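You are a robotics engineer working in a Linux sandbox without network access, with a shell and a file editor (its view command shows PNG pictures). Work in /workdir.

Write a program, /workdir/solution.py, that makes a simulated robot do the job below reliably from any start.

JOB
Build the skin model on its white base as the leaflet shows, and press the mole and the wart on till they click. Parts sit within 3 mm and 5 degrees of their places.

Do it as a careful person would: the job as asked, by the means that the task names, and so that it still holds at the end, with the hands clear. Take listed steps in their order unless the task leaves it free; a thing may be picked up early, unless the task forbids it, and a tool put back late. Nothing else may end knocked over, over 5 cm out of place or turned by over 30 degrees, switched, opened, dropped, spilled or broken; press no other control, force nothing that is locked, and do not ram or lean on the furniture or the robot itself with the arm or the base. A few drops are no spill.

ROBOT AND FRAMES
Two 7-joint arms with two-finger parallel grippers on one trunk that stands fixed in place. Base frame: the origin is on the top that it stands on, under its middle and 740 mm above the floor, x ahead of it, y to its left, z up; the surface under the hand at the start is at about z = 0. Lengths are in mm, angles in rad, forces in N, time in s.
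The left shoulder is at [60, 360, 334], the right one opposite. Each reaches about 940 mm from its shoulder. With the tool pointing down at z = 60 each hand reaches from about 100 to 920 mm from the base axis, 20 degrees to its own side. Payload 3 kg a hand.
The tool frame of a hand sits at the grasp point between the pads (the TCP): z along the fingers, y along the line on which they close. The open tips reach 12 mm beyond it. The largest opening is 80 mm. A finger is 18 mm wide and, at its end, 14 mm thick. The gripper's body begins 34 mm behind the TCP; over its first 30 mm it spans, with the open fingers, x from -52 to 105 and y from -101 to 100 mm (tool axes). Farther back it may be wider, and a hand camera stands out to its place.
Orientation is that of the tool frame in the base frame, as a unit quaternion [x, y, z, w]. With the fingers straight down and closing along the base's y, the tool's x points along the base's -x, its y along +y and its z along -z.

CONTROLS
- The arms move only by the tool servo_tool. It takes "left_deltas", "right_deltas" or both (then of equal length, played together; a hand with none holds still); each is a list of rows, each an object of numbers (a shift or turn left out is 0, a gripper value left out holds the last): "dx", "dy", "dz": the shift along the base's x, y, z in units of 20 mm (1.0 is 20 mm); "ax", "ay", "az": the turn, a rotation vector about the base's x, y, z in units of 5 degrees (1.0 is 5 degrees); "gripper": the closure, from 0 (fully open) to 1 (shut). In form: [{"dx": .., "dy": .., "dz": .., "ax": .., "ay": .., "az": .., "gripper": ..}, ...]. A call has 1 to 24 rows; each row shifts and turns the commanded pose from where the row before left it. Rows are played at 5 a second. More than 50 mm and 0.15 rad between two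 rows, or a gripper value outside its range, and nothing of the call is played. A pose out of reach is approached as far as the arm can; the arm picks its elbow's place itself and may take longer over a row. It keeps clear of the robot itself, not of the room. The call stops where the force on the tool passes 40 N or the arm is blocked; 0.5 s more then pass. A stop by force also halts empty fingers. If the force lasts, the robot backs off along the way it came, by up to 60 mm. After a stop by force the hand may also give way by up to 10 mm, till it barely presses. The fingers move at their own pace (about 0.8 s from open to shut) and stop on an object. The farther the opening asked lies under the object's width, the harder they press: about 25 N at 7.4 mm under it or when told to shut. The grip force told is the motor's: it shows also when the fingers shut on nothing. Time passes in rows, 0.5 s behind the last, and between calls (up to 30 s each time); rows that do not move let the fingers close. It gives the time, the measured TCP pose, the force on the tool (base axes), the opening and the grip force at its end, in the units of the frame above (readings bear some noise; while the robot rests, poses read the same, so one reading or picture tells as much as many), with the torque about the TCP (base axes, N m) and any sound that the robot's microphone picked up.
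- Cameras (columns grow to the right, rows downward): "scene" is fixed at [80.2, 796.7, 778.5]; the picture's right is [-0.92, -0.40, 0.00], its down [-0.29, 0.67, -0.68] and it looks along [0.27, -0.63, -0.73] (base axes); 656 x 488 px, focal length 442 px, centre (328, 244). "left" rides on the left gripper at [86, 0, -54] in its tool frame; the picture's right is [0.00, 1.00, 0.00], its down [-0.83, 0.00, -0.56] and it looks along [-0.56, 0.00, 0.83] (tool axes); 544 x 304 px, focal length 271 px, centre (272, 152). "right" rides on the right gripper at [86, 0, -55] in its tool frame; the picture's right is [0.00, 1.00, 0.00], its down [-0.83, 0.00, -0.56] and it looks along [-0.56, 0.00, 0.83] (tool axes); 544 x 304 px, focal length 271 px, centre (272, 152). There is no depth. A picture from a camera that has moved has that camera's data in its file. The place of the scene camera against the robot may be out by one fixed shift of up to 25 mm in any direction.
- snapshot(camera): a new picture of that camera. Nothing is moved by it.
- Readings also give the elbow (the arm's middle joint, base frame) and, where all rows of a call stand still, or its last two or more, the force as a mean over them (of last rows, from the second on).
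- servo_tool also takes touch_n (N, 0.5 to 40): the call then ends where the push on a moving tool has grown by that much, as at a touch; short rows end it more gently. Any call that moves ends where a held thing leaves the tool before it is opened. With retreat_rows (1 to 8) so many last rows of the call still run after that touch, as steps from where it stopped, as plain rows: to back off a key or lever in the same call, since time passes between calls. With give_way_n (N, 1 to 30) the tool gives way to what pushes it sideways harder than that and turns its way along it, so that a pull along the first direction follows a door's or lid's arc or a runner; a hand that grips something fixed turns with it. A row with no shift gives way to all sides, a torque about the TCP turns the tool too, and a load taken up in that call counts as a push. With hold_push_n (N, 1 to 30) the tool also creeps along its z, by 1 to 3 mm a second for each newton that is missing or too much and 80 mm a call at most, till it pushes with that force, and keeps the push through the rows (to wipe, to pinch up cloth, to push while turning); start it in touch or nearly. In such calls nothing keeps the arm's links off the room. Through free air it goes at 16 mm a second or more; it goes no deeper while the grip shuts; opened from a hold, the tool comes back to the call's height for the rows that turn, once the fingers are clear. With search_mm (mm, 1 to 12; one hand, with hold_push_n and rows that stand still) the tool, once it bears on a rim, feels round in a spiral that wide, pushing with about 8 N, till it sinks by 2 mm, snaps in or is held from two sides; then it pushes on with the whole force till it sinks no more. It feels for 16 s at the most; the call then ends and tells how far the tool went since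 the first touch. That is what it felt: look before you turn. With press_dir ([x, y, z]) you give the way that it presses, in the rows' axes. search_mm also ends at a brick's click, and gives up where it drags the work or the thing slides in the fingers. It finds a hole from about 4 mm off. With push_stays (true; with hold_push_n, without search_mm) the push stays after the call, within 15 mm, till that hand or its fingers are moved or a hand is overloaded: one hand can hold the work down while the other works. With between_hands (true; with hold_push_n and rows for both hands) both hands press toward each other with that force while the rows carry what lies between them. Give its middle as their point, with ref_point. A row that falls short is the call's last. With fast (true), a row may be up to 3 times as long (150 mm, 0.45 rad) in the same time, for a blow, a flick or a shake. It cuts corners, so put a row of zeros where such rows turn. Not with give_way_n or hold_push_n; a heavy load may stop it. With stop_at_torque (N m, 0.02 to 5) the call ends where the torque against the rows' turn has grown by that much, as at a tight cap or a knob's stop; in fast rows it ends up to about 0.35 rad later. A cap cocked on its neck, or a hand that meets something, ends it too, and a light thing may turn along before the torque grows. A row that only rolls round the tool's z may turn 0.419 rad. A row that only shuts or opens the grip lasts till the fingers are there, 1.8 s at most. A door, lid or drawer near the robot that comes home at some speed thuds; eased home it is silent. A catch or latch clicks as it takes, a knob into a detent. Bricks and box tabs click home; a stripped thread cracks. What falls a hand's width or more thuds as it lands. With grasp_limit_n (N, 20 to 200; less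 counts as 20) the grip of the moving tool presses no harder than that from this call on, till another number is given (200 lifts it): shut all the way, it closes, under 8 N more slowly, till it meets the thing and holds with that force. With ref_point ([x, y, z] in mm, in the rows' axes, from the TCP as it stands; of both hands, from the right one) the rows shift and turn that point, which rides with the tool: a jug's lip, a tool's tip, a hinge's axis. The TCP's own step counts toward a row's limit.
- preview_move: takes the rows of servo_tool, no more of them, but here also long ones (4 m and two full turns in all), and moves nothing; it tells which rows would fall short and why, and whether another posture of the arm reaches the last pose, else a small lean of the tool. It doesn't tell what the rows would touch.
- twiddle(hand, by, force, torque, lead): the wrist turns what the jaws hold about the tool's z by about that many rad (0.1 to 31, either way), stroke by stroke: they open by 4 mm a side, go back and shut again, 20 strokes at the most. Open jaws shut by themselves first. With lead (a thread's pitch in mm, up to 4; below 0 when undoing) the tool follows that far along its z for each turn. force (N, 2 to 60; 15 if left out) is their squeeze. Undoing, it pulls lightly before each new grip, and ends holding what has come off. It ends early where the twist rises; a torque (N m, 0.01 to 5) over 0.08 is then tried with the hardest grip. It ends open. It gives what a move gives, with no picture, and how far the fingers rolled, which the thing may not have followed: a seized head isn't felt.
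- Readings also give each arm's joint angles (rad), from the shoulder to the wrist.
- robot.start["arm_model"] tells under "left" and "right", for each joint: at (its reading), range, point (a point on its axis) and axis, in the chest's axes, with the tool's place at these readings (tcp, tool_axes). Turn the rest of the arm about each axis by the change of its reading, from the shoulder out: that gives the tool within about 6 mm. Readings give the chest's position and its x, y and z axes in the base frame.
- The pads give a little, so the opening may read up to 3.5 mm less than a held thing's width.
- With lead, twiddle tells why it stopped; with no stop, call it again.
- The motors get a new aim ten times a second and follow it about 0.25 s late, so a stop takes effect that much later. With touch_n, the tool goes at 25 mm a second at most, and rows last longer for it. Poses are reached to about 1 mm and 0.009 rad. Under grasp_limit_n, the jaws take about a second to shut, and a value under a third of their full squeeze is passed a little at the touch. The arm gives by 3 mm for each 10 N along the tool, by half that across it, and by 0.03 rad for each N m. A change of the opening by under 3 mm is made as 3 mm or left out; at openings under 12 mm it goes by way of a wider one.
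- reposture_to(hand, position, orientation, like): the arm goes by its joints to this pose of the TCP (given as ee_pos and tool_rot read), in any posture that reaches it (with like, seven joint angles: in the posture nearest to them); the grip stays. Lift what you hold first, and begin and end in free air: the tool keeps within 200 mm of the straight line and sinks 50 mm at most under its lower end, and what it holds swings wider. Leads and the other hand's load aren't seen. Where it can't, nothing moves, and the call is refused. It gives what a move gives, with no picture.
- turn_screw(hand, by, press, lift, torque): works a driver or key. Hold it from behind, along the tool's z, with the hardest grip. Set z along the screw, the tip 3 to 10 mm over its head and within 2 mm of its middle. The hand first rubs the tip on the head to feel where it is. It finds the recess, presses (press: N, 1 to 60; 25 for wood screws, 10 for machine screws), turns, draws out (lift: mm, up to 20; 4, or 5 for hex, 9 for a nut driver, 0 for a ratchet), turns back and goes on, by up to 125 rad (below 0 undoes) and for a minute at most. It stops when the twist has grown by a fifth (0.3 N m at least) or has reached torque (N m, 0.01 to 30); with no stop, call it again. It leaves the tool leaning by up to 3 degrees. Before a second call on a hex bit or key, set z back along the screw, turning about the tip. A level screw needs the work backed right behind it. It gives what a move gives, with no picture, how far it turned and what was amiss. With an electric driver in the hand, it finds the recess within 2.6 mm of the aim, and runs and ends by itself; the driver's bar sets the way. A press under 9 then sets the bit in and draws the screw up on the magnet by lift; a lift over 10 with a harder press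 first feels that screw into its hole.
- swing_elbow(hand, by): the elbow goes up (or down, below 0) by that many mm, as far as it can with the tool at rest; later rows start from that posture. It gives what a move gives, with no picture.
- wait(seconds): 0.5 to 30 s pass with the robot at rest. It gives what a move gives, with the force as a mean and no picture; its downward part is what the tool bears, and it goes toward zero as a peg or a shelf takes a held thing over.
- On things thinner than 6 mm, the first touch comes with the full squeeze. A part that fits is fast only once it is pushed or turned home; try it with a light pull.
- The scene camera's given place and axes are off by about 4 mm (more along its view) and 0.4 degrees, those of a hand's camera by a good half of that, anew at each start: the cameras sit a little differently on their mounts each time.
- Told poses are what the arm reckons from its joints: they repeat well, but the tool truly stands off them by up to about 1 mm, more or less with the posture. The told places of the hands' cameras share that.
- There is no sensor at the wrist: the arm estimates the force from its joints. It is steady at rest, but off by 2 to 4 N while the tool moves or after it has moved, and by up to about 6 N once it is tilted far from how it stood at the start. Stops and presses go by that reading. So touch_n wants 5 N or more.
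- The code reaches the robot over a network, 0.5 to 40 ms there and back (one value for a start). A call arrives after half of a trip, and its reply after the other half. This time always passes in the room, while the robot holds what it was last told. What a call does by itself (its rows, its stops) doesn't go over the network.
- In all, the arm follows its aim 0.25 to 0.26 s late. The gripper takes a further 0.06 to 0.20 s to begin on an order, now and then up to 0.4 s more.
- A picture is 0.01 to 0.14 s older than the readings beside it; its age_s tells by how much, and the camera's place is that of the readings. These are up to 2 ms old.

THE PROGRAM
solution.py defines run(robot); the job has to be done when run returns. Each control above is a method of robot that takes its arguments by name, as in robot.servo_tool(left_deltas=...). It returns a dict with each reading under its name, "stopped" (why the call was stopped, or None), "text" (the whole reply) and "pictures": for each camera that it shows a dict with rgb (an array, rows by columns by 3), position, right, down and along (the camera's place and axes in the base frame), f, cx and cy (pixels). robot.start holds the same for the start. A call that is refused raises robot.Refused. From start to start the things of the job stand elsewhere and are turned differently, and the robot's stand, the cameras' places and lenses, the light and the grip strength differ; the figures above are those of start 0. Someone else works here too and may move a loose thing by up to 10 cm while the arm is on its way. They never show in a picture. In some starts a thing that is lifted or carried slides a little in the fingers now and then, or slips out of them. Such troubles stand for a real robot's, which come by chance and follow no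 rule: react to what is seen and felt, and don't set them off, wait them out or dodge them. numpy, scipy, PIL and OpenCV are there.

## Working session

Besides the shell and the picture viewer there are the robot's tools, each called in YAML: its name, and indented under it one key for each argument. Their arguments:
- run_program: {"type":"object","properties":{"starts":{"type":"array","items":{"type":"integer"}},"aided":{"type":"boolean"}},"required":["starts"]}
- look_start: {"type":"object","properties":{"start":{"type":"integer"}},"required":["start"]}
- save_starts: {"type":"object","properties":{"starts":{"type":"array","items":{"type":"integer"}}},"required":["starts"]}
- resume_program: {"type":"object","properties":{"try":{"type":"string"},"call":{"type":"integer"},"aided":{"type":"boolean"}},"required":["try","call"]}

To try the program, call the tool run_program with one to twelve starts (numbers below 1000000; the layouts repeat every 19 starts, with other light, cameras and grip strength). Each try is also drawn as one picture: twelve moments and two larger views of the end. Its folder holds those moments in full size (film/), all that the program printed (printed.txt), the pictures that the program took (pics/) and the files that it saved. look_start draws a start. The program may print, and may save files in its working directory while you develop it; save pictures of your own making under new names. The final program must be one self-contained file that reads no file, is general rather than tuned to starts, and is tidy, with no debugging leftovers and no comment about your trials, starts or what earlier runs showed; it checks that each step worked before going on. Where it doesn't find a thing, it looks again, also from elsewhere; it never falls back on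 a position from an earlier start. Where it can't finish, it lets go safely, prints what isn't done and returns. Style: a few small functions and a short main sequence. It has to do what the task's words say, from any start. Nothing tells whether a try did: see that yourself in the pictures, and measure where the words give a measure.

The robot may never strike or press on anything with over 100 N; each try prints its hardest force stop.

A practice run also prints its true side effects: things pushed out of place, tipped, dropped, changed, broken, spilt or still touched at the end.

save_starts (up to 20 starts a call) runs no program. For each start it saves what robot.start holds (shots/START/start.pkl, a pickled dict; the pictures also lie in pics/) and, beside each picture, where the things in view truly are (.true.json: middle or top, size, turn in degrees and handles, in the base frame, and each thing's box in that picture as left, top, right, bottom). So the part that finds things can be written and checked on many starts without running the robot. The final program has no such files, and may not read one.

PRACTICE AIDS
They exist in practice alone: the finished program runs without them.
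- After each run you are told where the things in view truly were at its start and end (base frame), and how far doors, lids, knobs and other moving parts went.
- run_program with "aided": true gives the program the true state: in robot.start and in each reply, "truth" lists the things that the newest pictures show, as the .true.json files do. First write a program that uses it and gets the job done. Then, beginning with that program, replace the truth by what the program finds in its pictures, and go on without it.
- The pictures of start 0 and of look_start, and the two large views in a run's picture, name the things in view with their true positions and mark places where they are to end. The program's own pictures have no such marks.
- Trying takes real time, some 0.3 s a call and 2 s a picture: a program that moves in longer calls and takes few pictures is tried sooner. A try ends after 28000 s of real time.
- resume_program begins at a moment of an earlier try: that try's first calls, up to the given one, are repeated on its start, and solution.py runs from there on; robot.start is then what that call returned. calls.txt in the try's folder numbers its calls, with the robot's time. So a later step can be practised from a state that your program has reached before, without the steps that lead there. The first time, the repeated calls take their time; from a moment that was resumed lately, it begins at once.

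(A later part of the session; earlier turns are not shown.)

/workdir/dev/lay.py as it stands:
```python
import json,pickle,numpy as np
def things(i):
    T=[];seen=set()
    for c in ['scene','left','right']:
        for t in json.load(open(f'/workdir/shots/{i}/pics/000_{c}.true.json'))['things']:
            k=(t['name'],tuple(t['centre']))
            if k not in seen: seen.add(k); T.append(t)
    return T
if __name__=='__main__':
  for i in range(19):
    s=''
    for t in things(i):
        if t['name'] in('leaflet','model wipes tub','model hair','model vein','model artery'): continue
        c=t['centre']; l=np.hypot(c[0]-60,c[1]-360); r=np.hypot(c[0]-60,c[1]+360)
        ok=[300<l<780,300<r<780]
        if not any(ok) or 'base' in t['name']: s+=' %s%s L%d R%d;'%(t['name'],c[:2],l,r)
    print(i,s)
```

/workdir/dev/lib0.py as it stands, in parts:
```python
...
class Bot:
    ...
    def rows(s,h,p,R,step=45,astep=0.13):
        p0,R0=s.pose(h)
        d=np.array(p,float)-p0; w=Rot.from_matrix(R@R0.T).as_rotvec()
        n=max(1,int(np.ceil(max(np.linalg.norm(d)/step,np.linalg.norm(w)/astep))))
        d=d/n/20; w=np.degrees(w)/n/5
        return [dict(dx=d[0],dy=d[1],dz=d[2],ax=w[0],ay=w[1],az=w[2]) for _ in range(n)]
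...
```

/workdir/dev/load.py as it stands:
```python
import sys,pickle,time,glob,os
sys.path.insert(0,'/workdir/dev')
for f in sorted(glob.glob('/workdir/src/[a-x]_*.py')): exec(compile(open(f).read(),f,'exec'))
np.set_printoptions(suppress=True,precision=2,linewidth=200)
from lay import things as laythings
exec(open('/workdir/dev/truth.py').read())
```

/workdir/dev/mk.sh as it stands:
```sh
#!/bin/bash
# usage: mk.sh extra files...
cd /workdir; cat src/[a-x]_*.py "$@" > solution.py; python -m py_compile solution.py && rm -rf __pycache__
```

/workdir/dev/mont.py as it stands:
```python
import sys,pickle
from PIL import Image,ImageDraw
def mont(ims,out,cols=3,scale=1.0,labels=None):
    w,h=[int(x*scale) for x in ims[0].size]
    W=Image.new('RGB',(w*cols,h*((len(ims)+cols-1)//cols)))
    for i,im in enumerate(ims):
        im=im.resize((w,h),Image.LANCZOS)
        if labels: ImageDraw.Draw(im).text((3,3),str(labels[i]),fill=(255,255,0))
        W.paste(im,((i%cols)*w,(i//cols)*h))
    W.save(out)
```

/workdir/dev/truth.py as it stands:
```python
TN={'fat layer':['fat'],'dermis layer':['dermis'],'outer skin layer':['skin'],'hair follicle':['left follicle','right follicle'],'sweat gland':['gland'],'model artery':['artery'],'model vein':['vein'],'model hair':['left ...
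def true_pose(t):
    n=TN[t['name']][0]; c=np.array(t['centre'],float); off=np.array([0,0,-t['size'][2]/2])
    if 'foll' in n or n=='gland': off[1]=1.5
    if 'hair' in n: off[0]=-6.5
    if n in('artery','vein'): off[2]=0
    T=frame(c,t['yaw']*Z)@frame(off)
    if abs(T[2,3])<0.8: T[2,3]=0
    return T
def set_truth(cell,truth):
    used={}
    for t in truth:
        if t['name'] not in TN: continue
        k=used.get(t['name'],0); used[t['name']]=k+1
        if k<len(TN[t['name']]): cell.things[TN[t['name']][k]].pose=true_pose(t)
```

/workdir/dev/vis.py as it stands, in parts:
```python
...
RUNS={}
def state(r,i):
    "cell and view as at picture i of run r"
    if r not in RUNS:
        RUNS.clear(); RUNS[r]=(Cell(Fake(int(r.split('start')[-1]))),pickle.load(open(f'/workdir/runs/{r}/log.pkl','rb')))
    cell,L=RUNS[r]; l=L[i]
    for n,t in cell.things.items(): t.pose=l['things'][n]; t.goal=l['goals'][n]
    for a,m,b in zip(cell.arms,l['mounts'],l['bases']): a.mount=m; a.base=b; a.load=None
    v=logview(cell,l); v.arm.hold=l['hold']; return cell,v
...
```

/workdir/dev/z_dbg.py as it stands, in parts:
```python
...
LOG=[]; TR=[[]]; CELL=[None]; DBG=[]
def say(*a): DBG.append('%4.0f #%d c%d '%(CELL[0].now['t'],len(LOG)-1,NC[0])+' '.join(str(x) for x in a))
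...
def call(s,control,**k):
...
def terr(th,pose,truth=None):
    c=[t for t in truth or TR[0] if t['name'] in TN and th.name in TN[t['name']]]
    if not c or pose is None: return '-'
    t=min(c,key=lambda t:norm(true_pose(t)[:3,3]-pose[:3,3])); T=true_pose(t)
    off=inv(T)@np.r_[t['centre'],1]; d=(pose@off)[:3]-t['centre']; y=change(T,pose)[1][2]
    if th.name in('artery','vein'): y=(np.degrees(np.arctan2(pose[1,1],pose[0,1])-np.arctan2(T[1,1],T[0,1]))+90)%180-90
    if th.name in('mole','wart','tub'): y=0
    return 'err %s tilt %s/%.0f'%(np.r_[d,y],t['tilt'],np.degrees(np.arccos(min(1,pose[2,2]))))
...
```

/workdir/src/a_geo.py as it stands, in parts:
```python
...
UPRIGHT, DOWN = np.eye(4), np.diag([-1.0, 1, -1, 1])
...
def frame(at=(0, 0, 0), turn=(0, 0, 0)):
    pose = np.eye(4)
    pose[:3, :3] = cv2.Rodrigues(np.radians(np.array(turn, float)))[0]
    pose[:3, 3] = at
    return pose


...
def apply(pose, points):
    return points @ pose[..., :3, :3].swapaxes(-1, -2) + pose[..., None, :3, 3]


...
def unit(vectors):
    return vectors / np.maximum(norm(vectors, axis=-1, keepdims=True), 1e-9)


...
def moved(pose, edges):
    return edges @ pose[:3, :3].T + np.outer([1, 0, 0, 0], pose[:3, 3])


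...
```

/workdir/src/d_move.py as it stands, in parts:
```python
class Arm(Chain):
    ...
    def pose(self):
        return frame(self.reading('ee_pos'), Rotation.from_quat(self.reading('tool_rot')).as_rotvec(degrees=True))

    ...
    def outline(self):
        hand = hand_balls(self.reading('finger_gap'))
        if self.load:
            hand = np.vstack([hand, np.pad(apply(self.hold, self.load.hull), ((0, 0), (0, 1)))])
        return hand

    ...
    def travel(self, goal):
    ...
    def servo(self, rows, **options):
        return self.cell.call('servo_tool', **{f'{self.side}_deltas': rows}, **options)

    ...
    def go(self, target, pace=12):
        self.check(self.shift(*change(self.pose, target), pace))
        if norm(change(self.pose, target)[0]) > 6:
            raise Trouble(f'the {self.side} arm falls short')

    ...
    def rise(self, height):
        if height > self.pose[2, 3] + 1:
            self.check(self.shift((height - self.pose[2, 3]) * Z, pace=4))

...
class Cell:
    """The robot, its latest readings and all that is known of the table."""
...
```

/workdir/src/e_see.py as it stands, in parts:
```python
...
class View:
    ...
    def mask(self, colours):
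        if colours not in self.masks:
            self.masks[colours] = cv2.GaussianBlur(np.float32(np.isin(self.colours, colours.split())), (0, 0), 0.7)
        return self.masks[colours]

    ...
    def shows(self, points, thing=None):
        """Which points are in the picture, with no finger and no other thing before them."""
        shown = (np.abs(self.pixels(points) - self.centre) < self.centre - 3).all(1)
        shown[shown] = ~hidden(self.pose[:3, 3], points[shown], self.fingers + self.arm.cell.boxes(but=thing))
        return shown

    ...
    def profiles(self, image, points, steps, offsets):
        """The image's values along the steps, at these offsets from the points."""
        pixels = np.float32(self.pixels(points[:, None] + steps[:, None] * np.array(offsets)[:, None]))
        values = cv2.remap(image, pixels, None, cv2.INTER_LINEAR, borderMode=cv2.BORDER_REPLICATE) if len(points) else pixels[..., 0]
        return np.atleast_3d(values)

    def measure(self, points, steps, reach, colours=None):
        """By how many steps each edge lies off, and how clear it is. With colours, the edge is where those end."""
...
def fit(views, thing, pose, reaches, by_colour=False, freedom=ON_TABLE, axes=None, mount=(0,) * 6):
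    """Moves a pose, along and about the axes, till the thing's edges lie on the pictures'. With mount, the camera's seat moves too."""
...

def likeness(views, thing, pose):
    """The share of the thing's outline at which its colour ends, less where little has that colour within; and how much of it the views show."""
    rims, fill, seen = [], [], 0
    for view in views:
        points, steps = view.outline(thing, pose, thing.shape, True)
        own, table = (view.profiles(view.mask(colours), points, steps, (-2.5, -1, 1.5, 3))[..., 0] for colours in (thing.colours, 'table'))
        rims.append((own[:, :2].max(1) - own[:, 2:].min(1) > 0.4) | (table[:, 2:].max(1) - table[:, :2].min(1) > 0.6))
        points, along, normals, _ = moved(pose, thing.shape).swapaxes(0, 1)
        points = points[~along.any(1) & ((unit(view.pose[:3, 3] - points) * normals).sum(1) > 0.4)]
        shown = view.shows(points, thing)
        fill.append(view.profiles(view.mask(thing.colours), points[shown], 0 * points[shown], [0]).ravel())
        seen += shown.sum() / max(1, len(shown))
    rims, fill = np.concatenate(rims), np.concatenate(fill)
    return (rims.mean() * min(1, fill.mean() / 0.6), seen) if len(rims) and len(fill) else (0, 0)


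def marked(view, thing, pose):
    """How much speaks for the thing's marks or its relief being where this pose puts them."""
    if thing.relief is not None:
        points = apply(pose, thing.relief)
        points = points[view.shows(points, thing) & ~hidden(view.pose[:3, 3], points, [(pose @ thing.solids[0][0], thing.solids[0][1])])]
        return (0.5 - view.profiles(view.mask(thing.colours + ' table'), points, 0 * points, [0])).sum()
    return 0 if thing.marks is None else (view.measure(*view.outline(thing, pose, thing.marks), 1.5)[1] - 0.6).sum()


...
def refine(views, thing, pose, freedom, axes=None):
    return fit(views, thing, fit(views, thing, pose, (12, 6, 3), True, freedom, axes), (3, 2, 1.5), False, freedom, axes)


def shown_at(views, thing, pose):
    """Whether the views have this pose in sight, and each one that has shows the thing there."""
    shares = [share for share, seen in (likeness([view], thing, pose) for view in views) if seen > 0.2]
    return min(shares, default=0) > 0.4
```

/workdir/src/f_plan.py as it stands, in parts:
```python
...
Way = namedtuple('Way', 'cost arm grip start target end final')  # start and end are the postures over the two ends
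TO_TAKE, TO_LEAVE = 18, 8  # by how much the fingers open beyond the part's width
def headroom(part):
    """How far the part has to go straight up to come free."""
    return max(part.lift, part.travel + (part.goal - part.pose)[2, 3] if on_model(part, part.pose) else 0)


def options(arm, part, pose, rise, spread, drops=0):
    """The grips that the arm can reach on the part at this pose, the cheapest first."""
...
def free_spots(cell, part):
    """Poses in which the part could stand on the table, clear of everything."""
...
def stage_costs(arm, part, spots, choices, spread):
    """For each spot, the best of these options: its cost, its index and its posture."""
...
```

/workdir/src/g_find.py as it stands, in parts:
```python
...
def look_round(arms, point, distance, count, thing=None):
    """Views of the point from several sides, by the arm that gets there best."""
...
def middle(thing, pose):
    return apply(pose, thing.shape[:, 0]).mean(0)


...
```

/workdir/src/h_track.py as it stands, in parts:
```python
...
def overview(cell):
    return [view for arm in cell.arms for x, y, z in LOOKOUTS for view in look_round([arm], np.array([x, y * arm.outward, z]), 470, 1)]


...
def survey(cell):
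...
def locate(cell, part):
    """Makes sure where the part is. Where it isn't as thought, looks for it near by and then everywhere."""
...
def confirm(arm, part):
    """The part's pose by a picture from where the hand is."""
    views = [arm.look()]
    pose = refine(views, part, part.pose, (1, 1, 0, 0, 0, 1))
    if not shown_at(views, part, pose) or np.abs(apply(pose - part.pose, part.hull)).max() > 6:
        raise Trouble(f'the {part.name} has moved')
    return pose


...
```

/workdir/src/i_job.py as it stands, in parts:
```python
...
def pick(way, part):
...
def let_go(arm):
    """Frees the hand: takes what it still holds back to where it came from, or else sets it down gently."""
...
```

```bash
cd /workdir && cat dev/vis.py dev/show.py dev/t7.py dev/plan3.py; ls runs/021_start9 runs/021_start9/* | head -60
```

```text
exec(open('/workdir/dev/load.py').read())
from PIL import Image
from mont import mont
class Fake:
    class Refused(Exception): pass
    def __init__(s,i): s.start=pickle.load(open(f'/workdir/shots/{i%19}/start.pkl','rb'))
def logview(cell,l):
    arm=cell.arms[l['hand']=='right']
    cell.now[arm.side+'_ee_pos']=l['pose'][:3,3]; cell.now[arm.side+'_tool_rot']=Rotation.from_matrix(l['pose'][:3,:3]).as_quat(); cell.now[arm.side+'_finger_gap']=l['gap']
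    v=View(arm,l['pic']); v.log=l; return v
PAL=np.array([dict(table=(90,120,150),white=(255,255,255),beige=(220,190,120),brown=(110,50,20),black=(0,0,0),yellow=(255,230,0),orange=(255,120,0),pink=(255,140,170),purple=(160,0,200),teal=(0,200,170),red=(255,0,0),blue=(0,0,255))[c[0]] for c in COLOURS],np.uint8)
def overlay(v,items,s=2,cls=False,gain=1.3):
    im=cv2.resize(PAL[(v.colours[...,None]==np.array([c[0] for c in COLOURS])).argmax(2)] if cls else np.clip(v.log['pic']['rgb']*gain,0,255).astype(np.uint8),None,fx=s,fy=s,interpolation=cv2.INTER_NEAREST if cls else cv2.INTER_CUBIC)
    for th,pose,*c in items:
        if pose is None or th.shape is None: continue
        P,S=v.outline(th,pose,th.shape if th.marks is None else np.vstack([th.shape,th.marks]))
        for u in (v.pixels(P)+.5)*s-.5: im[int(round(u[1])),int(round(u[0]))]=c[0] if c else (0,255,0)
    return Image.fromarray(im)
def loadrun(r):
    r=glob.glob(f'/workdir/runs/{r}')[0]; L=pickle.load(open(r+'/log.pkl','rb')); n=int(r.split('start')[-1]); cell=Cell(Fake(n))
    seen={}
    for t in [t for l in L for t in l['truth'] or []]+laythings(n%19): seen[(t['name'],tuple(t['centre']))]=t
    return cell,L,list(seen.values())
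def err(th,pose,truth):
    c=[true_pose(t) for t in truth if t['name'] in TN and th.name in TN[t['name']]]
    if not c: return None
    T=min(c,key=lambda T:norm(T[:3,3]-pose[:3,3])); d,w=change(T,pose); y=w[2]
    if th.name in('artery','vein'): y=(np.degrees(np.arctan2(pose[1,1],pose[0,1])-np.arctan2(T[1,1],T[0,1]))+90)%180-90
    if th.name in('mole','wart','tub'): y=0
    return np.r_[T[:3,:3].T@d if th.name not in('mole','wart') else d,y]
LAY=pickle.load(open('/workdir/dev/layouts.pkl','rb'))
RUNS={}
def state(r,i):
    "cell and view as at picture i of run r"
    if r not in RUNS:
        RUNS.clear(); RUNS[r]=(Cell(Fake(int(r.split('start')[-1]))),pickle.load(open(f'/workdir/runs/{r}/log.pkl','rb')))
    cell,L=RUNS[r]; l=L[i]
    for n,t in cell.things.items(): t.pose=l['things'][n]; t.goal=l['goals'][n]
    for a,m,b in zip(cell.arms,l['mounts'],l['bases']): a.mount=m; a.base=b; a.load=None
    v=logview(cell,l); v.arm.hold=l['hold']; return cell,v
def believed(cell,v):
    th=cell.things[v.log['part']]; return th,(v.log['pose']@v.log['hold'] if v.log['hold'] is not None else th.pose)
# usage: show.py run i,j,k [crop] [cls]
exec(open('/workdir/dev/vis.py').read())
ims=[];lab=[]; crop=int(sys.argv[2]); cls=int(sys.argv[3]); cols=int(sys.argv[4])
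for spec in sys.argv[1].split('+'):
  r,ii=spec.split(':')
  for i in map(int,ii.split(',')):
    cell,v=state(r,i); th,P=believed(cell,v) if v.log['part'] else (None,None)
    for c in range(cls+1):
        s=(3 if crop<70 else 2) if crop else 1
        im=overlay(v,[(th,P)] if crop else [(t,t.pose) for t in cell.things.values()],s,c==1)
        if crop:
            u=np.clip(v.pixels(middle(th,P)[None])[0],crop,np.array([544,304])-crop)*s; im=im.crop((int(u[0]-crop*s),int(u[1]-crop*s),int(u[0]+crop*s),int(u[1]+crop*s)))
        ims.append(im); lab.append(f"{r[4:]} {i} {v.log['part']} "+('%.2f %.2f'%likeness([v],th,P) if P is not None else ''))
mont(ims,'/workdir/v/m.png',cols,min(1,1600/cols/ims[0].size[0]),lab)
# replay inspect pairs and holds
exec(open('/workdir/dev/vis.py').read())
exec(open('/workdir/dev/z_dbg.py').read().split('def terr')[1].join(['def terr','']).split('def hook')[0])
r=sys.argv[1]; state(r,0); L=RUNS[r][1]; i=0; ref=None
while i<len(L):
    l=L[i]
    if l['tag'].startswith('inspect') and i+1<len(L) and L[i+1]['tag']==l['tag']:
        cell,v0=state(r,i); cell,v1=state(r,i+1); part=cell.things[l['part']]; views=[v0,v1]; i+=1
        pose=best_pose(cell,views,part,[part.pose] if part.stances and on_model(part, part.pose) else spun(part,part.pose),0.35)
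        if pose is None: print(i,part.name,'NONE')
        elif part.goal is not None:
            p=refine(views,part,pose,ON_TABLE if apply(pose,part.hull)[:,2].min()<3 else LOOSE)
            print(i,part.name,'%.2f'%find.score,shown_at(views,part,p),terr(part,p,l['truth']),*change(part.goal,p))
    elif l['hold'] is not None:
        cell,v=state(r,i); arm=v.arm; arm.look=lambda v=v:v; arm.load=cell.things[l['part']]
        if L[i-1]['hold'] is None: arm.first_hold=l['hold']; arm.first_seen=seen_hold(arm)
        else: print(i,'    hold',l['part'],*change(arm.first_hold,seen_hold(arm)@inv(arm.first_seen)@arm.first_hold))
    i+=1
exec(open('/workdir/dev/vis.py').read())
names=sys.argv[2].split(',')
for n in map(int,sys.argv[1].split(',')):
    cell=Cell(Fake(n)); set_truth(cell,LAY[n]); base=cell.things['base'].pose
    if len(sys.argv)>3:
        for a in cell.arms: a.parked=np.array(eval(sys.argv[3]))
    for a in cell.arms: a.base=base; cell.now[a.side+'_joint angles']=a.parked
    s=''
    for p in cell.parts:
        if p.pose is None: s+=f' [{p.name} unknown]'
        elif any(k in p.name for k in names):
            for k in range(3):
                try: w=choose(cell,p)
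                except Trouble as e: s+=f' [{p.name} NONE]'; break
                g=w.grip.pose
                s+=' | %s %s %.1f z%d t%d'%(p.name,w.arm.side[0],w.cost,g[2,3],np.degrees(np.arccos(-g[2,2]))) if w.cost>6 or k or not w.final else ''
                if w.final: break
                s+=' RELAY %s'%w.target[:3,3].round(); p.pose=w.target
        p.pose=base@p.place
    print(n,s,flush=True)
runs/021_start9/calls.txt
runs/021_start9/dbg.txt
runs/021_start9/film.png
runs/021_start9/log.pkl
runs/021_start9/printed.txt
runs/021_start9/solution.py

runs/021_start9:
calls.txt
dbg.txt
film
film.png
log.pkl
pics
printed.txt
solution.py

runs/021_start9/film:
00_0s.png
01_35s.png
02_82s.png
03_124s.png
04_201s.png
05_321s.png
06_454s.png
07_694s.png
08_813s.png
09_954s.png
10_1176s.png
11_1347s.png

runs/021_start9/pics:
000_left.json
000_left.png
000_right.json
000_right.png
000_scene.json
000_scene.png
010_left.json
010_left.png
013_left.json
013_left.png
016_left.json
016_left.png
022_left.json
022_left.png
024_left.json
024_left.png
032_right.json
032_right.png
034_right.json
034_right.png
036_right.json
036_right.png
041_right.json
041_right.png
044_right.json
044_right.png
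046_right.json
046_right.png
```

View /workdir/start0/pics/000_scene.png

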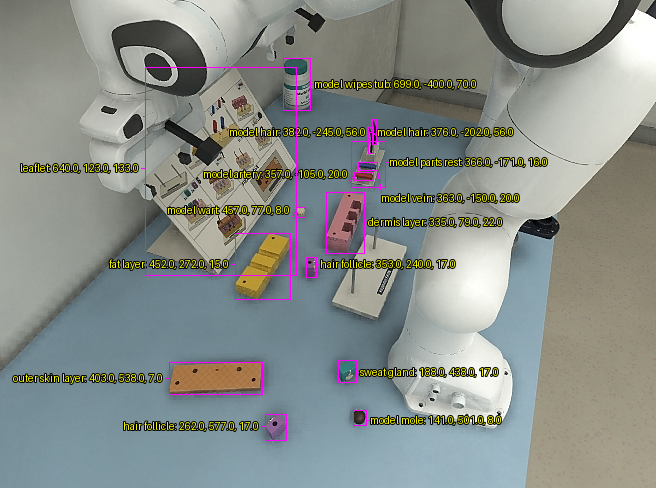

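```bash
cd /workdir && cp -r src old/src4 && cat dev/load.py && cat > dev/t10.py <<'EOF'
# confirm test: positives and shifted negatives
exec(open('/workdir/dev/vis.py').read())
exec(open('/workdir/dev/z_dbg.py').read().split('def terr')[1].join(['def terr','']).split('def hook')[0])
np.set_printoptions(suppress=True,precision=1,linewidth=200)
def edge_share(view,thing,pose):
    points,steps=view.outline(thing,pose,thing.shape,True)
    off,clear=view.measure(points,steps,2)
    rim=((np.abs(off)<1.3)*np.minimum(1,clear/0.5)).mean() if len(points) else 0
    points, along, normals, _ = moved(pose, thing.shape).swapaxes(0, 1)
    points = points[~along.any(1) & ((unit(view.pose[:3, 3] - points) * normals).sum(1) > 0.4)]
    shown = view.shows(points, thing)
    f=lambda c:view.profiles(view.mask(c), points[shown], 0 * points[shown], [0]).mean() if shown.any() else np.nan
    return rim,1-f('table'),f(thing.colours),shown.mean(),len(steps)
rng=np.random.default_rng(0); rows=[]
for r in sys.argv[1].split(','):
    state(r,0); L=RUNS[r][1]
    for i,l in enumerate(L):
        if not l['tag'].startswith('confirm'): continue
        cell,v=state(r,i); part=cell.things[l['part']]; P=part.pose
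        old=refine([v],part,P,(1,1,0,0,0,1)); new=fit([v],part,P,(5,3,2),False,(1,1,0,0,0,1))
        a=rng.uniform(0,6.3); N=frame(np.array([np.cos(a),np.sin(a),0])*rng.uniform(15,100))@P
        n=fit([v],part,N,(5,3,2),False,(1,1,0,0,0,1))
        rows.append((r,i,part.name,np.abs(apply(old-P,part.hull)).max(),np.abs(apply(new-P,part.hull)).max(),likeness([v],part,old)[0],edge_share(v,part,new),edge_share(v,part,n),terr(part,P,l['truth']),terr(part,old,l['truth']),terr(part,new,l['truth'])))
pickle.dump(rows,open('/tmp/rows.pkl','wb'))
for w in rows:
    if w[5]<0.5 or w[6][0]<0.6 or w[6][1]<0.7 or max(w[3],w[4])>2.5: print(w[0][4:],w[1],w[2],'%.1f %.1f old %.2f'%w[3:6],'new %.2f %.2f %.2f seen %.2f %d'%w[6],w[8][4:26],w[10][4:26])
neg=np.array([w[7] for w in rows]); print(len(rows),'neg',[(t,((neg[:,0]>t)&(neg[:,1]>0.6)&(neg[:,3]>0.2)).sum()) for t in (.3,.4,.5,.6)])
EOF
export OMP_NUM_THREADS=1; time python dev/t10.py 021_start9,021_start15,021_start16,021_start17,021_start10,021_start14,021_start11,021_start13
```

```text
import sys,pickle,time,glob,os
sys.path.insert(0,'/workdir/dev')
for f in sorted(glob.glob('/workdir/src/[a-x]_*.py')): exec(compile(open(f).read(),f,'exec'))
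np.set_printoptions(suppress=True,precision=2,linewidth=200)
from lay import things as laythings
exec(open('/workdir/dev/truth.py').read())
start9 71 dermis 0.9 0.9 old 0.95 new 0.53 1.00 0.95 seen 0.75 121 [-0.8  0.2  0.  -0.7]  [-0.1 -0.6  0.  -0.6] 
start9 79 dermis 0.1 0.1 old 0.74 new 0.16 0.96 0.96 seen 0.88 66 [-0.5  0.1  0.   0.2]  [-0.6  0.   0.   0.2] 
start9 114 skin 4.2 0.6 old 0.90 new 0.99 1.00 0.95 seen 1.00 208 [0.6 0.1 0.  0.1] tilt [ 0.2 -0.5  0.   0.1] 
start9 148 right hair 2.0 1.1 old 0.74 new 0.57 1.00 0.97 seen 1.00 680 [-1.3  0.2 -0.4 -1.3]  [-2.3  1.1 -0.4 -1.5] 
start9 149 right hair 2.5 2.4 old 0.46 new 0.78 1.00 0.99 seen 1.00 321 [-0.5 -1.8 -0.4 -1.1]  [-1.4  0.6 -0.4 -0.8] 
start9 150 right hair 1.0 0.3 old 0.26 new 0.72 1.00 1.00 seen 0.12 169 [-1.3  0.7 -0.4 -1.1]  [-1.6  0.5 -0.4 -1. ] 
start9 153 right hair 2.0 1.3 old 0.74 new 0.55 1.00 0.98 seen 1.00 681 [-1.3  0.3 -0.3 -1.6]  [-2.6  1.1 -0.3 -1.7] 
start9 154 right hair 2.4 2.3 old 0.47 new 0.78 1.00 0.99 seen 1.00 316 [-0.8 -1.7 -0.3 -1.3]  [-1.5  0.6 -0.3 -0.9] 
start9 155 right hair 0.7 0.4 old 0.43 new 0.72 1.00 1.00 seen 0.17 185 [-1.3  0.7 -0.3 -1.2]  [-0.9  0.9 -0.3 -1.1] 
start9 159 right hair 2.4 2.3 old 0.45 new 0.67 1.00 0.99 seen 1.00 321 [-0.6 -1.8 -0.2 -1.5]  [-1.7  0.5 -0.2 -1.2] 
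start9 160 right hair 0.5 0.3 old 0.43 new 0.79 1.00 1.00 seen 0.11 171 [-1.2  0.6 -0.2 -1.5]  [-0.8  0.8 -0.2 -1.4] 
start9 164 right hair 2.2 2.1 old 0.49 new 0.74 1.00 1.00 seen 1.00 327 [-1.  -1.2 -0.5 -0.9]  [-1.7  0.8 -0.5 -0.6] 
start9 165 right hair 0.4 0.2 old 0.44 new 0.88 1.00 1.00 seen 0.14 168 [-0.8  0.9 -0.5 -1. ]  [-0.6  0.9 -0.5 -1.1] 
start9 170 right hair 0.6 0.3 old 0.45 new 0.63 1.00 1.00 seen 0.12 171 [-1.1  0.6 -0.4 -1. ]  [-1.4  0.6 -0.4 -0.9] 
start9 173 right hair 2.7 1.2 old 0.76 new 0.62 0.99 0.86 seen 1.00 696 [-1.3  0.7 -0.3 -0.5]  [-2.4  1.7 -0.3 -0.7] 
start9 174 right hair 2.9 1.8 old 0.47 new 0.38 0.91 0.76 seen 1.00 338 [-0.6 -1.9 -0.3 -0.2]  [-2.4 -0.7 -0.3 -0.2] 
start9 175 right hair 0.3 0.4 old 0.41 new 0.60 1.00 1.00 seen 0.19 177 [-0.9  1.  -0.3 -0.3]  [-1.2  0.7 -0.3 -0.3] 
start9 180 right hair 0.9 0.7 old 0.48 new 0.58 1.00 1.00 seen 0.33 579 [ 0.7  0.4 -0.2 -0.3]  [ 0.2  1.1 -0.2 -0.3] 
start9 195 mole 1.3 0.9 old 0.90 new 0.46 1.00 0.88 seen 1.00 39 [ 0.1 -0.6  0.   0. ]  [ 1.  -0.4  0.   0. ] 
start9 196 mole 0.9 0.7 old 0.92 new 0.36 1.00 0.76 seen 1.00 38 [0.7 0.7 0.  0. ] tilt [0.2 0.  0.  0. ] tilt
start9 203 wart 1.1 0.5 old 0.38 new 0.79 0.96 0.47 seen 1.00 80 [-0.6 -0.7 -0.   0. ]  [-1.1 -0.6 -0.   0. ] 
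start9 208 wart 0.2 0.4 old 0.31 new 0.82 0.97 0.43 seen 1.00 80 [-1.1 -0.4 -0.   0. ]  [-1.5 -0.3 -0.   0. ] 
start15 26 fat 0.8 0.8 old 0.92 new 0.60 1.00 1.00 seen 0.40 86 [ 0.4  1.2  0.  -0.1]  [-0.2  1.2  0.   0. ] 
start15 121 mole 1.3 0.3 old 0.80 new 0.55 1.00 0.97 seen 1.00 45 [0.5 1.  0.  0. ] tilt [0.3 0.8 0.  0. ] tilt
start15 133 left hair 2.1 0.2 old 0.00 new 0.71 1.00 0.00 seen 0.96 477 [ 0.4 -0.5 -0.4  2.7]  [ 0.4 -0.7 -0.4  2.8] 
start16 88 dermis 0.2 0.2 old 0.77 new 0.32 0.98 0.97 seen 0.80 70 [-0.4 -0.1  0.  -0. ]  [-0.3  0.   0.   0. ] 
start16 143 skin 4.0 1.2 old 1.00 new 0.84 1.00 1.00 seen 0.78 154 [-0.  -2.   0.   0.2]  [-0.5 -3.1  0.   0.1] 
start16 144 skin 1.6 0.7 old 0.85 new 0.52 1.00 1.00 seen 0.71 109 [1.3 2.  0.  0.2] tilt [1.5 2.6 0.  0.2] tilt
start16 145 skin 1.0 0.5 old 0.19 new 0.47 1.00 0.61 seen 1.00 127 [ 1.1  1.6  0.  -0.7]  [ 0.9  1.5  0.  -0.4] 
start16 149 skin 2.2 0.8 old 0.80 new 0.46 1.00 1.00 seen 0.67 109 [1.6 1.9 0.  0.3] tilt [1.7 2.6 0.  0.4] tilt
start16 150 skin 1.1 1.1 old 0.26 new 0.49 1.00 0.62 seen 1.00 128 [ 1.1  1.6  0.  -0.8]  [ 0.7  1.4  0.  -0.4] 
start16 154 skin 1.6 0.9 old 0.80 new 0.46 1.00 1.00 seen 0.71 110 [1.6 2.  0.  0.3] tilt [1.8 2.8 0.  0.5] tilt
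start16 155 skin 1.0 0.4 old 0.17 new 0.49 1.00 0.62 seen 1.00 127 [ 1.4  1.8  0.  -0.7]  [ 1.4  1.8  0.  -0.4] 
start16 159 skin 1.9 0.6 old 0.83 new 0.52 1.00 1.00 seen 0.71 111 [1.4 2.3 0.  0.3] tilt [1.4 2.8 0.  0.3] tilt
start16 160 skin 1.0 0.7 old 0.20 new 0.48 1.00 0.61 seen 1.00 127 [ 1.   1.8  0.  -0.7]  [ 0.7  1.6  0.  -0.5] 
start16 170 skin 3.9 0.3 old 0.93 new 0.99 1.00 1.00 seen 1.00 208 [ 0.1 -1.3  0.   0.5]  [-0.2 -1.3  0.   0.5] 
start16 187 skin 3.9 0.3 old 0.95 new 0.99 1.00 1.00 seen 1.00 208 [-0.2 -0.5  0.   0.8]  [-0.4 -0.4  0.   0.8] 
start16 205 left hair 2.4 0.6 old 0.72 new 0.57 1.00 0.90 seen 1.00 662 [-0.3  0.9 -1.  -0.9]  [-0.7  1.5 -1.  -1.1] 
start16 206 left hair 2.3 2.3 old 0.39 new 0.75 1.00 0.99 seen 1.00 343 [ 0.5 -1.4 -1.  -0.5]  [-0.2  0.8 -1.  -0.2] 
start16 210 left hair 1.9 1.9 old 0.42 new 0.66 1.00 0.99 seen 1.00 339 [ 0.6 -1.1 -0.2  0.4]  [-0.6  0.7 -0.2  0.6] 
start16 211 left hair 0.4 0.4 old 0.28 new 0.73 1.00 1.00 seen 0.23 200 [ 0.5  0.7 -0.2  0.1]  [ 0.9  1.  -0.2  0.1] 
start16 215 left hair 1.8 1.8 old 0.38 new 0.74 1.00 1.00 seen 1.00 349 [ 0.7 -1.1 -0.5  0.4]  [-0.1  0.6 -0.5  0.5] 
start16 218 left hair 0.5 1.2 old 0.62 new 0.50 1.00 0.97 seen 1.00 644 [ 0.1 -0.2 -0.3  0.4]  [-0.9  0.9 -0.3  0.2] 
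start16 219 left hair 1.5 1.4 old 0.37 new 0.75 1.00 0.99 seen 1.00 340 [ 0.5 -0.7 -0.3  0.8]  [-0.2  0.7 -0.3  0.8] 
start16 223 left hair 2.0 2.0 old 0.47 new 0.69 1.00 0.99 seen 1.00 339 [ 0.6 -1.2 -0.2 -0.5]  [-0.4  0.7 -0.2 -0.3] 
start16 228 left hair 2.4 2.4 old 0.38 new 0.70 1.00 0.99 seen 1.00 344 [ 0.7 -1.5 -0.4  0.3]  [-0.4  0.9 -0.4  0.5] 
start16 232 left hair 2.0 2.1 old 0.42 new 0.67 1.00 0.99 seen 1.00 340 [ 0.6 -1.4 -0.1 -1.5]  [-0.1  0.6 -0.1 -1.2] 
start16 233 left hair 0.6 0.4 old 0.43 new 0.87 1.00 1.00 seen 0.21 187 [ 0.9  0.6 -0.1 -1.6]  [ 1.2  1.  -0.1 -1.7] 
start16 236 left hair 1.4 1.2 old 0.72 new 0.57 1.00 0.97 seen 1.00 658 [-0.4 -0.2 -0.1 -0.9]  [-1.1  1.  -0.1 -1.2] 
start16 237 left hair 2.0 2.0 old 0.35 new 0.69 1.00 0.99 seen 1.00 342 [ 0.5 -1.6 -0.1 -0.6]  [-0.4  0.4 -0.1 -0.3] 
start16 240 left hair 1.4 1.2 old 0.65 new 0.60 1.00 0.97 seen 1.00 659 [-0.7 -0.  -0.2 -0.6]  [-1.   1.1 -0.2 -0.9] 
start16 241 left hair 2.1 2.1 old 0.40 new 0.70 1.00 0.99 seen 1.00 338 [ 0.6 -1.4 -0.2 -0.3]  [-0.4  0.7 -0.2 -0.1] 
start16 242 left hair 0.4 0.1 old 0.28 new 0.65 1.00 1.00 seen 0.22 190 [ 0.1  0.7 -0.2 -0.4]  [ 0.2  0.6 -0.2 -0.3] 
start17 99 skin 1.1 0.9 old 0.76 new 0.54 1.00 0.67 seen 1.00 154 [ 0.3 -0.5 -0.  -0.5]  [ 0.4 -0.  -0.  -0.8] 
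start17 138 mole 1.9 0.5 old 0.77 new 0.55 1.00 0.96 seen 1.00 46 [-0.3 -0.3  0.   0. ]  [0.2 0.1 0.  0. ] tilt
start10 36 fat 0.5 0.6 old 0.89 new 0.46 1.00 1.00 seen 0.75 70 [ 0.7  0.1  0.  -0.3]  [ 0.7 -0.3  0.  -0.4] 
start10 61 vein 1.0 0.7 old 0.69 new 0.58 0.97 0.97 seen 0.94 16 [ 0.7 -0.2 -4.  -0.2]  [ 1.3 -0.5 -4.  -0.4] 
start10 72 dermis 0.3 0.3 old 0.71 new 0.42 0.96 0.96 seen 0.88 62 [ 0.1 -0.4  0.   0.1]  [-0.  -0.6  0.   0.1] 
start10 80 left follicle 0.0 0.1 old 0.00 new 0.20 0.00 0.00 seen 1.00 110 [-60.4 -17.6   0.   -2 [-60.3 -17.5   0.   -2
start10 115 left follicle 4.1 1.8 old 0.53 new 0.40 0.90 0.90 seen 1.00 106 [-3.  -2.2  7.  90.6]  [-3.1 -3.9  7.  90.5] 
start10 116 left follicle 4.9 0.4 old 0.63 new 0.25 0.73 0.60 seen 1.00 101 [-4.3 -6.2  7.  90.5]  [-4.2 -6.7  7.  90.5] 
start10 141 left follicle 5.6 1.7 old 0.35 new 0.43 0.93 0.80 seen 1.00 110 [-3.5 -1.8  7.  90.2]  [-3.  -0.1  7.  90.2] 
start10 154 left follicle 2.4 0.8 old 0.34 new 0.43 0.93 0.93 seen 1.00 110 [ -2.7  -0.1   7.  -62 [ -1.9  -0.4   7.  -62
start10 157 left follicle 2.4 0.3 old 0.43 new 0.40 0.93 0.93 seen 1.00 110 [  -2.1    0.6    7.   [  -2.3    0.3    7.  
start10 158 left follicle 2.8 0.6 old 0.38 new 0.33 0.81 0.76 seen 1.00 100 [  -4.5   -0.4    7.   [  -5.1   -0.5    7.  
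start10 184 left follicle 3.8 0.3 old 0.42 new 0.34 0.93 0.80 seen 1.00 110 [ -0.9   2.3   7.  -90 [ -0.9   2.5   7.  -90
start10 185 left follicle 4.7 0.6 old 0.45 new 0.36 0.73 0.60 seen 1.00 110 [  2.9   5.6   7.  -89 [  3.2   6.3   7.  -89
start10 189 left follicle 4.7 0.9 old 0.44 new 0.47 0.93 0.80 seen 1.00 110 [  2.4   0.4   7.  -89 [  1.5   0.9   7.  -89
start10 190 left follicle 4.9 0.9 old 0.43 new 0.37 0.74 0.60 seen 1.00 110 [  3.4   5.1   7.  -89 [  3.3   6.    7.  -89
start10 193 left follicle 7.1 2.9 old 0.46 new 0.60 0.75 0.75 seen 1.00 110 [  3.3   2.2   7.  -90 [  1.6  -0.7   7.  -90
start14 25 fat 0.9 0.8 old 0.00 new 0.34 0.08 0.00 seen 1.00 157 [-25.1  64.    0.   -0 [-24.5  63.5   0.   -0
start14 30 fat 1.9 1.5 old 0.59 new 0.44 1.00 1.00 seen 0.86 138 [-1.5 -1.8  0.  -0.3]  [-1.  -0.3  0.  -0.3] 
start11 63 dermis 0.4 0.4 old 0.65 new 0.16 0.96 0.96 seen 0.88 66 [ 0.7  0.4  0.  -0. ]  [1.  0.1 0.  0. ] tilt
start11 138 mole 0.5 0.3 old 0.96 new 0.58 1.00 0.97 seen 1.00 45 [-0.  -0.3  0.   0. ]  [-0.3 -0.2  0.   0. ] 
356 neg [(0.3, np.int64(48)), (0.4, np.int64(23)), (0.5, np.int64(15)), (0.6, np.int64(9))]/workdir/dev/t10.py:13: RuntimeWarning: Mean of empty slice.
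  return rim,1-f('table'),f(thing.colours),shown.mean(),len(steps)
numpy/_core/_methods.py:144: RuntimeWarning: invalid value encountered in scalar divide
  ret = ret.dtype.type(ret / rcount)

real	0m35.344s
user	0m33.503s
sys	0m1.219s
```

```bash
cd /workdir && python - <<'EOF'
import re
p='src/e_see.py'; s=open(p).read()
old=s[s.index('def likeness('):s.index('def marked(')]
new='''def filling(view, thing, pose, colours):
    """How much each point of the thing's near side has one of these colours, and the share of that side that is in sight."""
    points, along, normals, _ = moved(pose, thing.shape).swapaxes(0, 1)
    points = points[~along.any(1) & ((unit(view.pose[:3, 3] - points) * normals).sum(1) > 0.4)]
    shown = view.shows(points, thing)
    return view.profiles(view.mask(colours), points[shown], 0 * points[shown], [0]).ravel(), shown.sum() / max(1, len(shown))


def likeness(views, thing, pose):
    """The share of the thing's outline at which its colour ends, less where little has that colour within; and how much of it the views show."""
    rims = []
    for view in views:
        points, steps = view.outline(thing, pose, thing.shape, True)
        own, table = (view.profiles(view.mask(colours), points, steps, (-2.5, -1, 1.5, 3))[..., 0] for colours in (thing.colours, 'table'))
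        rims.append((own[:, :2].max(1) - own[:, 2:].min(1) > 0.4) | (table[:, 2:].max(1) - table[:, :2].min(1) > 0.6))
    fills, seen = zip(*(filling(view, thing, pose, thing.colours) for view in views))
    rims, fills = np.concatenate(rims), np.concatenate(fills)
    return (rims.mean() * min(1, fills.mean() / 0.6), sum(seen)) if len(rims) and len(fills) else (0, 0)


def sharpness(view, thing, pose):
    """The share of the thing's outline that lies on an edge in the picture."""
    offsets, clear = view.measure(*view.outline(thing, pose, thing.shape, True), 2)
    return np.minimum(2 * clear, np.abs(offsets) < 1.3).sum() / max(1, len(clear))


'''
s=s.replace(old,new)
old=s[s.index('def shown_at('):]
new='''def shown_at(views, thing, pose):
    """Whether the views have this pose in sight, and each one that has shows the thing's outline there, with no table within."""
    verdicts = [table.mean() < 0.15 and max(likeness([view], thing, pose)[0], sharpness(view, thing, pose)) > 0.4
                for view in views for table, seen in [filling(view, thing, pose, 'table')] if seen > 0.2]
    return min(verdicts, default=False)
'''
s=s.replace(old,new); open(p,'w').write(s)
p='src/h_track.py'; s=open(p).read()
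s=s.replace("pose = refine(views, part, part.pose, (1, 1, 0, 0, 0, 1))","pose = fit(views, part, part.pose, (6, 3, 2), freedom=(1, 1, 0, 0, 0, 1))")
open(p,'w').write(s)
EOF
cat > dev/e11.py <<'EOF'
# drop every part and photograph the landing
def _run(robot):
    cell=Cell(robot); survey(cell); rng=np.random.default_rng(int(abs(robot.start['left_ee_pos'][0])*10)); out=[]
    for part in cell.parts:
        CUR[0]=part.name
        try:
            locate(cell,part)
            ups={arm:options(arm,part,part.pose,headroom(part),TO_TAKE) for arm in cell.arms}
            arm=min((a for a in cell.arms if ups[a]),key=lambda a:ups[a][0].cost); up=ups[arm][0]
            spots=free_spots(cell,part); h=rng.uniform(30,170)
            spots[:,2,3]=-part.hull[:,2].min()+h
            costs,best,post=stage_costs(arm,part,spots,[up],TO_LEAVE); i=np.argmin(costs+rng.uniform(0,2,len(costs)))
            way=Way(0,arm,up.grip,up.posture,spots[i],post[i],False)
            pick(way,part); arm.travel(way.end); arm.go(spots[i]@inv(arm.hold))
            a=rng.uniform(0,6.3); v=rng.uniform(0,0.9); row=dict(dx=v*np.cos(a),dy=v*np.sin(a),ax=rng.normal(0,.5),ay=rng.normal(0,.5),az=rng.normal(0,.4))
            arm.servo([dict(row,gripper=max(0,1-(up.grip.width+14)/80))]+[row]*2); arm.load=None
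            cell.call('wait',seconds=3); arm.rise(260)
            def where():
                c=[t for t in TR[0] if t['name'] in TN and part.name in TN[t['name']] and not any(norm(np.array(t['centre'])-middle(o,o.pose))<12 for o in cell.parts if o is not part and o.pose is not None and o.name in TN[t['name']])]
                return c[0] if c else None
            views=look_round(cell.arms,spots[i][:3,3]*(1,1,0),330,3,part); t=where()
            if t is None: cell.call('snapshot',camera='scene'); t=where()
            if t is None: views=overview(cell); t=next(([x for x in l['truth'] if x['name'] in TN and part.name in TN[x['name']]] or [None])[0] for l in LOG[::-1]) 
            if t is None: say('LOST',part.name); continue
            c=np.array(t['centre'],float); n0=len(LOG)
            look_round(cell.arms,c,150+0.6*np.ptp(part.hull,axis=0).max(),3,part); t=where() or t
            say('DROP',part.name,'h %.0f'%h,'went',c[:2]-spots[i][:2,3],{k:t[k] for k in t if k not in('name','box','boxes')},list(range(n0,len(LOG))))
            part.pose=frame(np.array(t['centre'],float),t['yaw']*Z)@frame(-middle(part,UPRIGHT))
            if 'hair' in part.name: part.pose=frame(np.array(t['centre'],float)-(0,0,90))
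        except Trouble as e:
            say('trouble',e)
            for arm in cell.arms: let_go(arm)
EOF
bash dev/mk.sh dev/truth.py dev/z_dbg.py dev/e11.py
```

```text
(no output)
```

run_program:
  starts: [3,15,17,5]
  aided: true

```text
start 3: the program ran to its end; ended at 971 s after 605 calls; force stops 0; side effects: none; picture: runs/022_start3/film.png
truly, at the start (base frame, mm): fat layer middle [243.0, 261.0, 15.0], turned 1.0 degrees; dermis layer middle [480.0, -462.0, 22.0], turned -33.0 degrees; outer skin layer middle [420.0, 257.0, 7.0], turned -83.0 degrees; hair follicle middle [409.0, -281.0, 17.0], turned 113.0 degrees; hair follicle middle [385.0, 553.0, 17.0], turned 145.0 degrees; sweat gland middle [365.0, 370.0, 17.0], turned -13.0 degrees; model artery middle [482.0, -221.0, 20.0], turned -92.0 degrees; model vein middle [481.0, -266.0, 20.0], turned -92.0 degrees; model hair middle [485.0, -319.0, 56.0], turned -32.0 degrees; model hair middle [483.0, -363.0, 56.0], turned -32.0 degrees; model mole middle [354.0, 234.0, 8.0], turned -73.0 degrees; model wart middle [423.0, -86.0, 8.0], turned 145.0 degrees; leaflet middle [657.0, -11.0, 133.0], turned -92.0 degrees; model parts rest middle [480.0, -287.0, 16.0], turned -92.0 degrees; model wipes tub middle [749.0, -550.0, 70.0], turned -102.0 degrees; skin model base middle [276.0, 50.0, 58.0], turned -90.0 degrees
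truly, at the end (base frame, mm): fat layer middle [408.0, 49.0, 15.0], turned -101.0 degrees; dermis layer middle [434.0, -461.0, 22.0], turned -52.0 degrees; outer skin layer middle [545.0, 401.0, 7.0], turned 44.0 degrees; hair follicle middle [283.0, -250.0, 14.0], turned 110.0 degrees; sweat gland middle [539.0, 111.0, 17.0], turned -7.0 degrees; model artery middle [358.0, -202.0, 7.0], turned -47.0 degrees; model vein middle [294.0, -357.0, 7.0], turned -90.0 degrees; model hair middle [534.0, -155.0, 3.0], turned 9.0 degrees; model hair middle [622.0, -289.0, 3.0], turned -46.0 degrees; model wart middle [428.0, -96.0, 11.0], turned 103.0 degrees; model parts rest middle [480.0, -287.0, 16.0], turned -92.0 degrees; skin model base middle [276.0, 50.0, 58.0], turned -90.0 degrees; leaflet middle [657.0, -11.0, 133.0], turned -92.0 degrees

start 15: the program ran to its end; ended at 858 s after 540 calls; force stops 0; side effects: none; picture: runs/022_start15/film.png
truly, at the start (base frame, mm): fat layer middle [185.0, 641.0, 15.0], turned 49.0 degrees; dermis layer middle [231.0, 37.0, 22.0], turned -24.0 degrees; outer skin layer middle [444.0, 213.0, 7.0], turned 1.0 degrees; hair follicle middle [378.0, 90.0, 17.0], turned 14.0 degrees; hair follicle middle [482.0, 428.0, 17.0], turned -48.0 degrees; sweat gland middle [365.0, 434.0, 17.0], turned 154.0 degrees; model artery middle [421.0, -10.0, 20.0], turned -56.0 degrees; model vein middle [446.0, -47.0, 20.0], turned -56.0 degrees; model hair middle [481.0, -87.0, 56.0], turned 4.0 degrees; model hair middle [506.0, -124.0, 56.0], turned 4.0 degrees; model mole middle [344.0, 618.0, 8.0], turned -5.0 degrees; model wart middle [315.0, -112.0, 8.0], turned -46.0 degrees; model parts rest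 middle [458.0, -65.0, 16.0], turned -56.0 degrees; leaflet middle [683.0, 290.0, 133.0], turned -84.0 degrees; model wipes tub middle [749.0, -350.0, 70.0], turned -102.0 degrees; skin model base middle [276.0, 250.0, 58.0], turned -90.0 degrees
truly, at the end (base frame, mm): fat layer middle [243.0, -211.0, 15.0], turned -43.0 degrees; dermis layer middle [588.0, -175.0, 22.0], turned 47.0 degrees; outer skin layer middle [399.0, 106.0, 7.0], turned 46.0 degrees; hair follicle middle [598.0, 54.0, 14.0], turned -30.0 degrees; hair follicle middle [457.0, 376.0, 10.0], turned -99.0 degrees; sweat gland middle [471.0, 285.0, 10.0], turned 115.0 degrees; model artery middle [247.0, -108.0, 7.0], turned 0.0 degrees; model vein middle [569.0, -10.0, 7.0], turned 135.0 degrees; model hair middle [334.0, 7.0, 3.0], turned 118.0 degrees; model hair middle [491.0, 10.0, 3.0], turned -128.0 degrees; model mole middle [458.0, 449.0, 8.0], turned 80.0 degrees; model wart middle [301.0, -200.0, 8.0], turned -20.0 degrees; model parts rest middle [458.0, -65.0, 16.0], turned -56.0 degrees

start 17: the program ran to its end; ended at 955 s after 586 calls; force stops 0; side effects: none; picture: runs/022_start17/film.png
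truly, at the start (base frame, mm): fat layer middle [136.0, 681.0, 15.0], turned 49.0 degrees; dermis layer middle [262.0, 13.0, 22.0], turned -107.0 degrees; outer skin layer middle [343.0, 462.0, 7.0], turned -156.0 degrees; hair follicle middle [413.0, 185.0, 17.0], turned 140.0 degrees; hair follicle middle [469.0, 442.0, 17.0], turned -92.0 degrees; sweat gland middle [272.0, 607.0, 17.0], turned 72.0 degrees; model artery middle [387.0, -55.0, 20.0], turned -83.0 degrees; model vein middle [393.0, -99.0, 20.0], turned -83.0 degrees; model hair middle [405.0, -151.0, 56.0], turned -23.0 degrees; model hair middle [411.0, -195.0, 56.0], turned -23.0 degrees; model mole middle [572.0, 587.0, 8.0], turned -100.0 degrees; model wart middle [503.0, -66.0, 8.0], turned 68.0 degrees; skin model base middle [276.0, 250.0, 58.0], turned -90.0 degrees; leaflet middle [650.0, 246.0, 133.0], turned -87.0 degrees; model parts rest middle [395.0, -120.0, 16.0], turned -83.0 degrees
truly, at the end (base frame, mm): fat layer middle [508.0, -296.0, 15.0], turned 115.0 degrees; dermis layer middle [438.0, 56.0, 22.0], turned -1.0 degrees; outer skin layer middle [344.0, 450.0, 7.0], turned -175.0 degrees; hair follicle middle [495.0, 202.0, 17.0], turned 84.0 degrees; hair follicle middle [287.0, 85.0, 14.0], turned -120.0 degrees; sweat gland middle [319.0, -46.0, 10.0], turned -138.0 degrees; model artery middle [543.0, -136.0, 7.0], turned -91.0 degrees; model vein middle [457.0, 117.0, 7.0], turned -90.0 degrees; model hair middle [300.0, -340.0, 3.0], turned -112.0 degrees; model mole middle [413.0, 755.0, 8.0], turned -154.0 degrees; model wart middle [401.0, 148.0, 8.0], turned 157.0 degrees; skin model base middle [276.0, 250.0, 58.0], turned -90.0 degrees; leaflet middle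 [650.0, 246.0, 133.0], turned -87.0 degrees; model parts rest middle [395.0, -120.0, 16.0], turned -83.0 degrees

start 5: the program ran to its end; ended at 976 s after 586 calls; force stops 0; side effects: none; picture: runs/022_start5/film.png
truly, at the start (base frame, mm): fat layer middle [230.0, 211.0, 15.0], turned 24.0 degrees; dermis layer middle [528.0, -319.0, 22.0], turned 95.0 degrees; outer skin layer middle [455.0, 134.0, 7.0], turned 148.0 degrees; hair follicle middle [442.0, -163.0, 17.0], turned 11.0 degrees; hair follicle middle [408.0, 323.0, 17.0], turned -15.0 degrees; sweat gland middle [448.0, -86.0, 17.0], turned 134.0 degrees; model artery middle [439.0, -355.0, 20.0], turned -100.0 degrees; model vein middle [431.0, -399.0, 20.0], turned -100.0 degrees; model hair middle [427.0, -452.0, 56.0], turned -40.0 degrees; model hair middle [420.0, -496.0, 56.0], turned -40.0 degrees; model mole middle [497.0, 248.0, 8.0], turned 70.0 degrees; model wart middle [385.0, -269.0, 8.0], turned -34.0 degrees; leaflet middle [673.0, 16.0, 133.0], turned -87.0 degrees; model parts rest middle [427.0, -420.0, 16.0], turned -100.0 degrees; skin model base middle [276.0, -50.0, 58.0], turned -90.0 degrees
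truly, at the end (base frame, mm): fat layer middle [302.0, 198.0, 15.0], turned 41.0 degrees; dermis layer middle [547.0, -408.0, 22.0], turned -147.0 degrees; outer skin layer middle [464.0, -39.0, 7.0], turned -138.0 degrees; hair follicle middle [374.0, 61.0, 10.0], turned 12.0 degrees; hair follicle middle [418.0, 75.0, 10.0], turned 106.0 degrees; sweat gland middle [552.0, -82.0, 10.0], turned -135.0 degrees; model artery middle [469.0, -202.0, 7.0], turned -179.0 degrees; model vein middle [402.0, -6.0, 7.0], turned 134.0 degrees; model hair middle [541.0, -210.0, 3.0], turned 99.0 degrees; model hair middle [495.0, -242.0, 4.0], turned 156.0 degrees; model mole middle [455.0, 152.0, 8.0], turned 16.0 degrees; model wart middle [379.0, -260.0, 8.0], turned -22.0 degrees; model parts rest middle [427.0, -420.0, 16.0], turned -100.0 degrees; skin model base middle [276.0, -50.0, 58.0], turned -90.0 degrees; leaflet middle [673.0, 16.0, 133.0], turned -87.0 degrees
```

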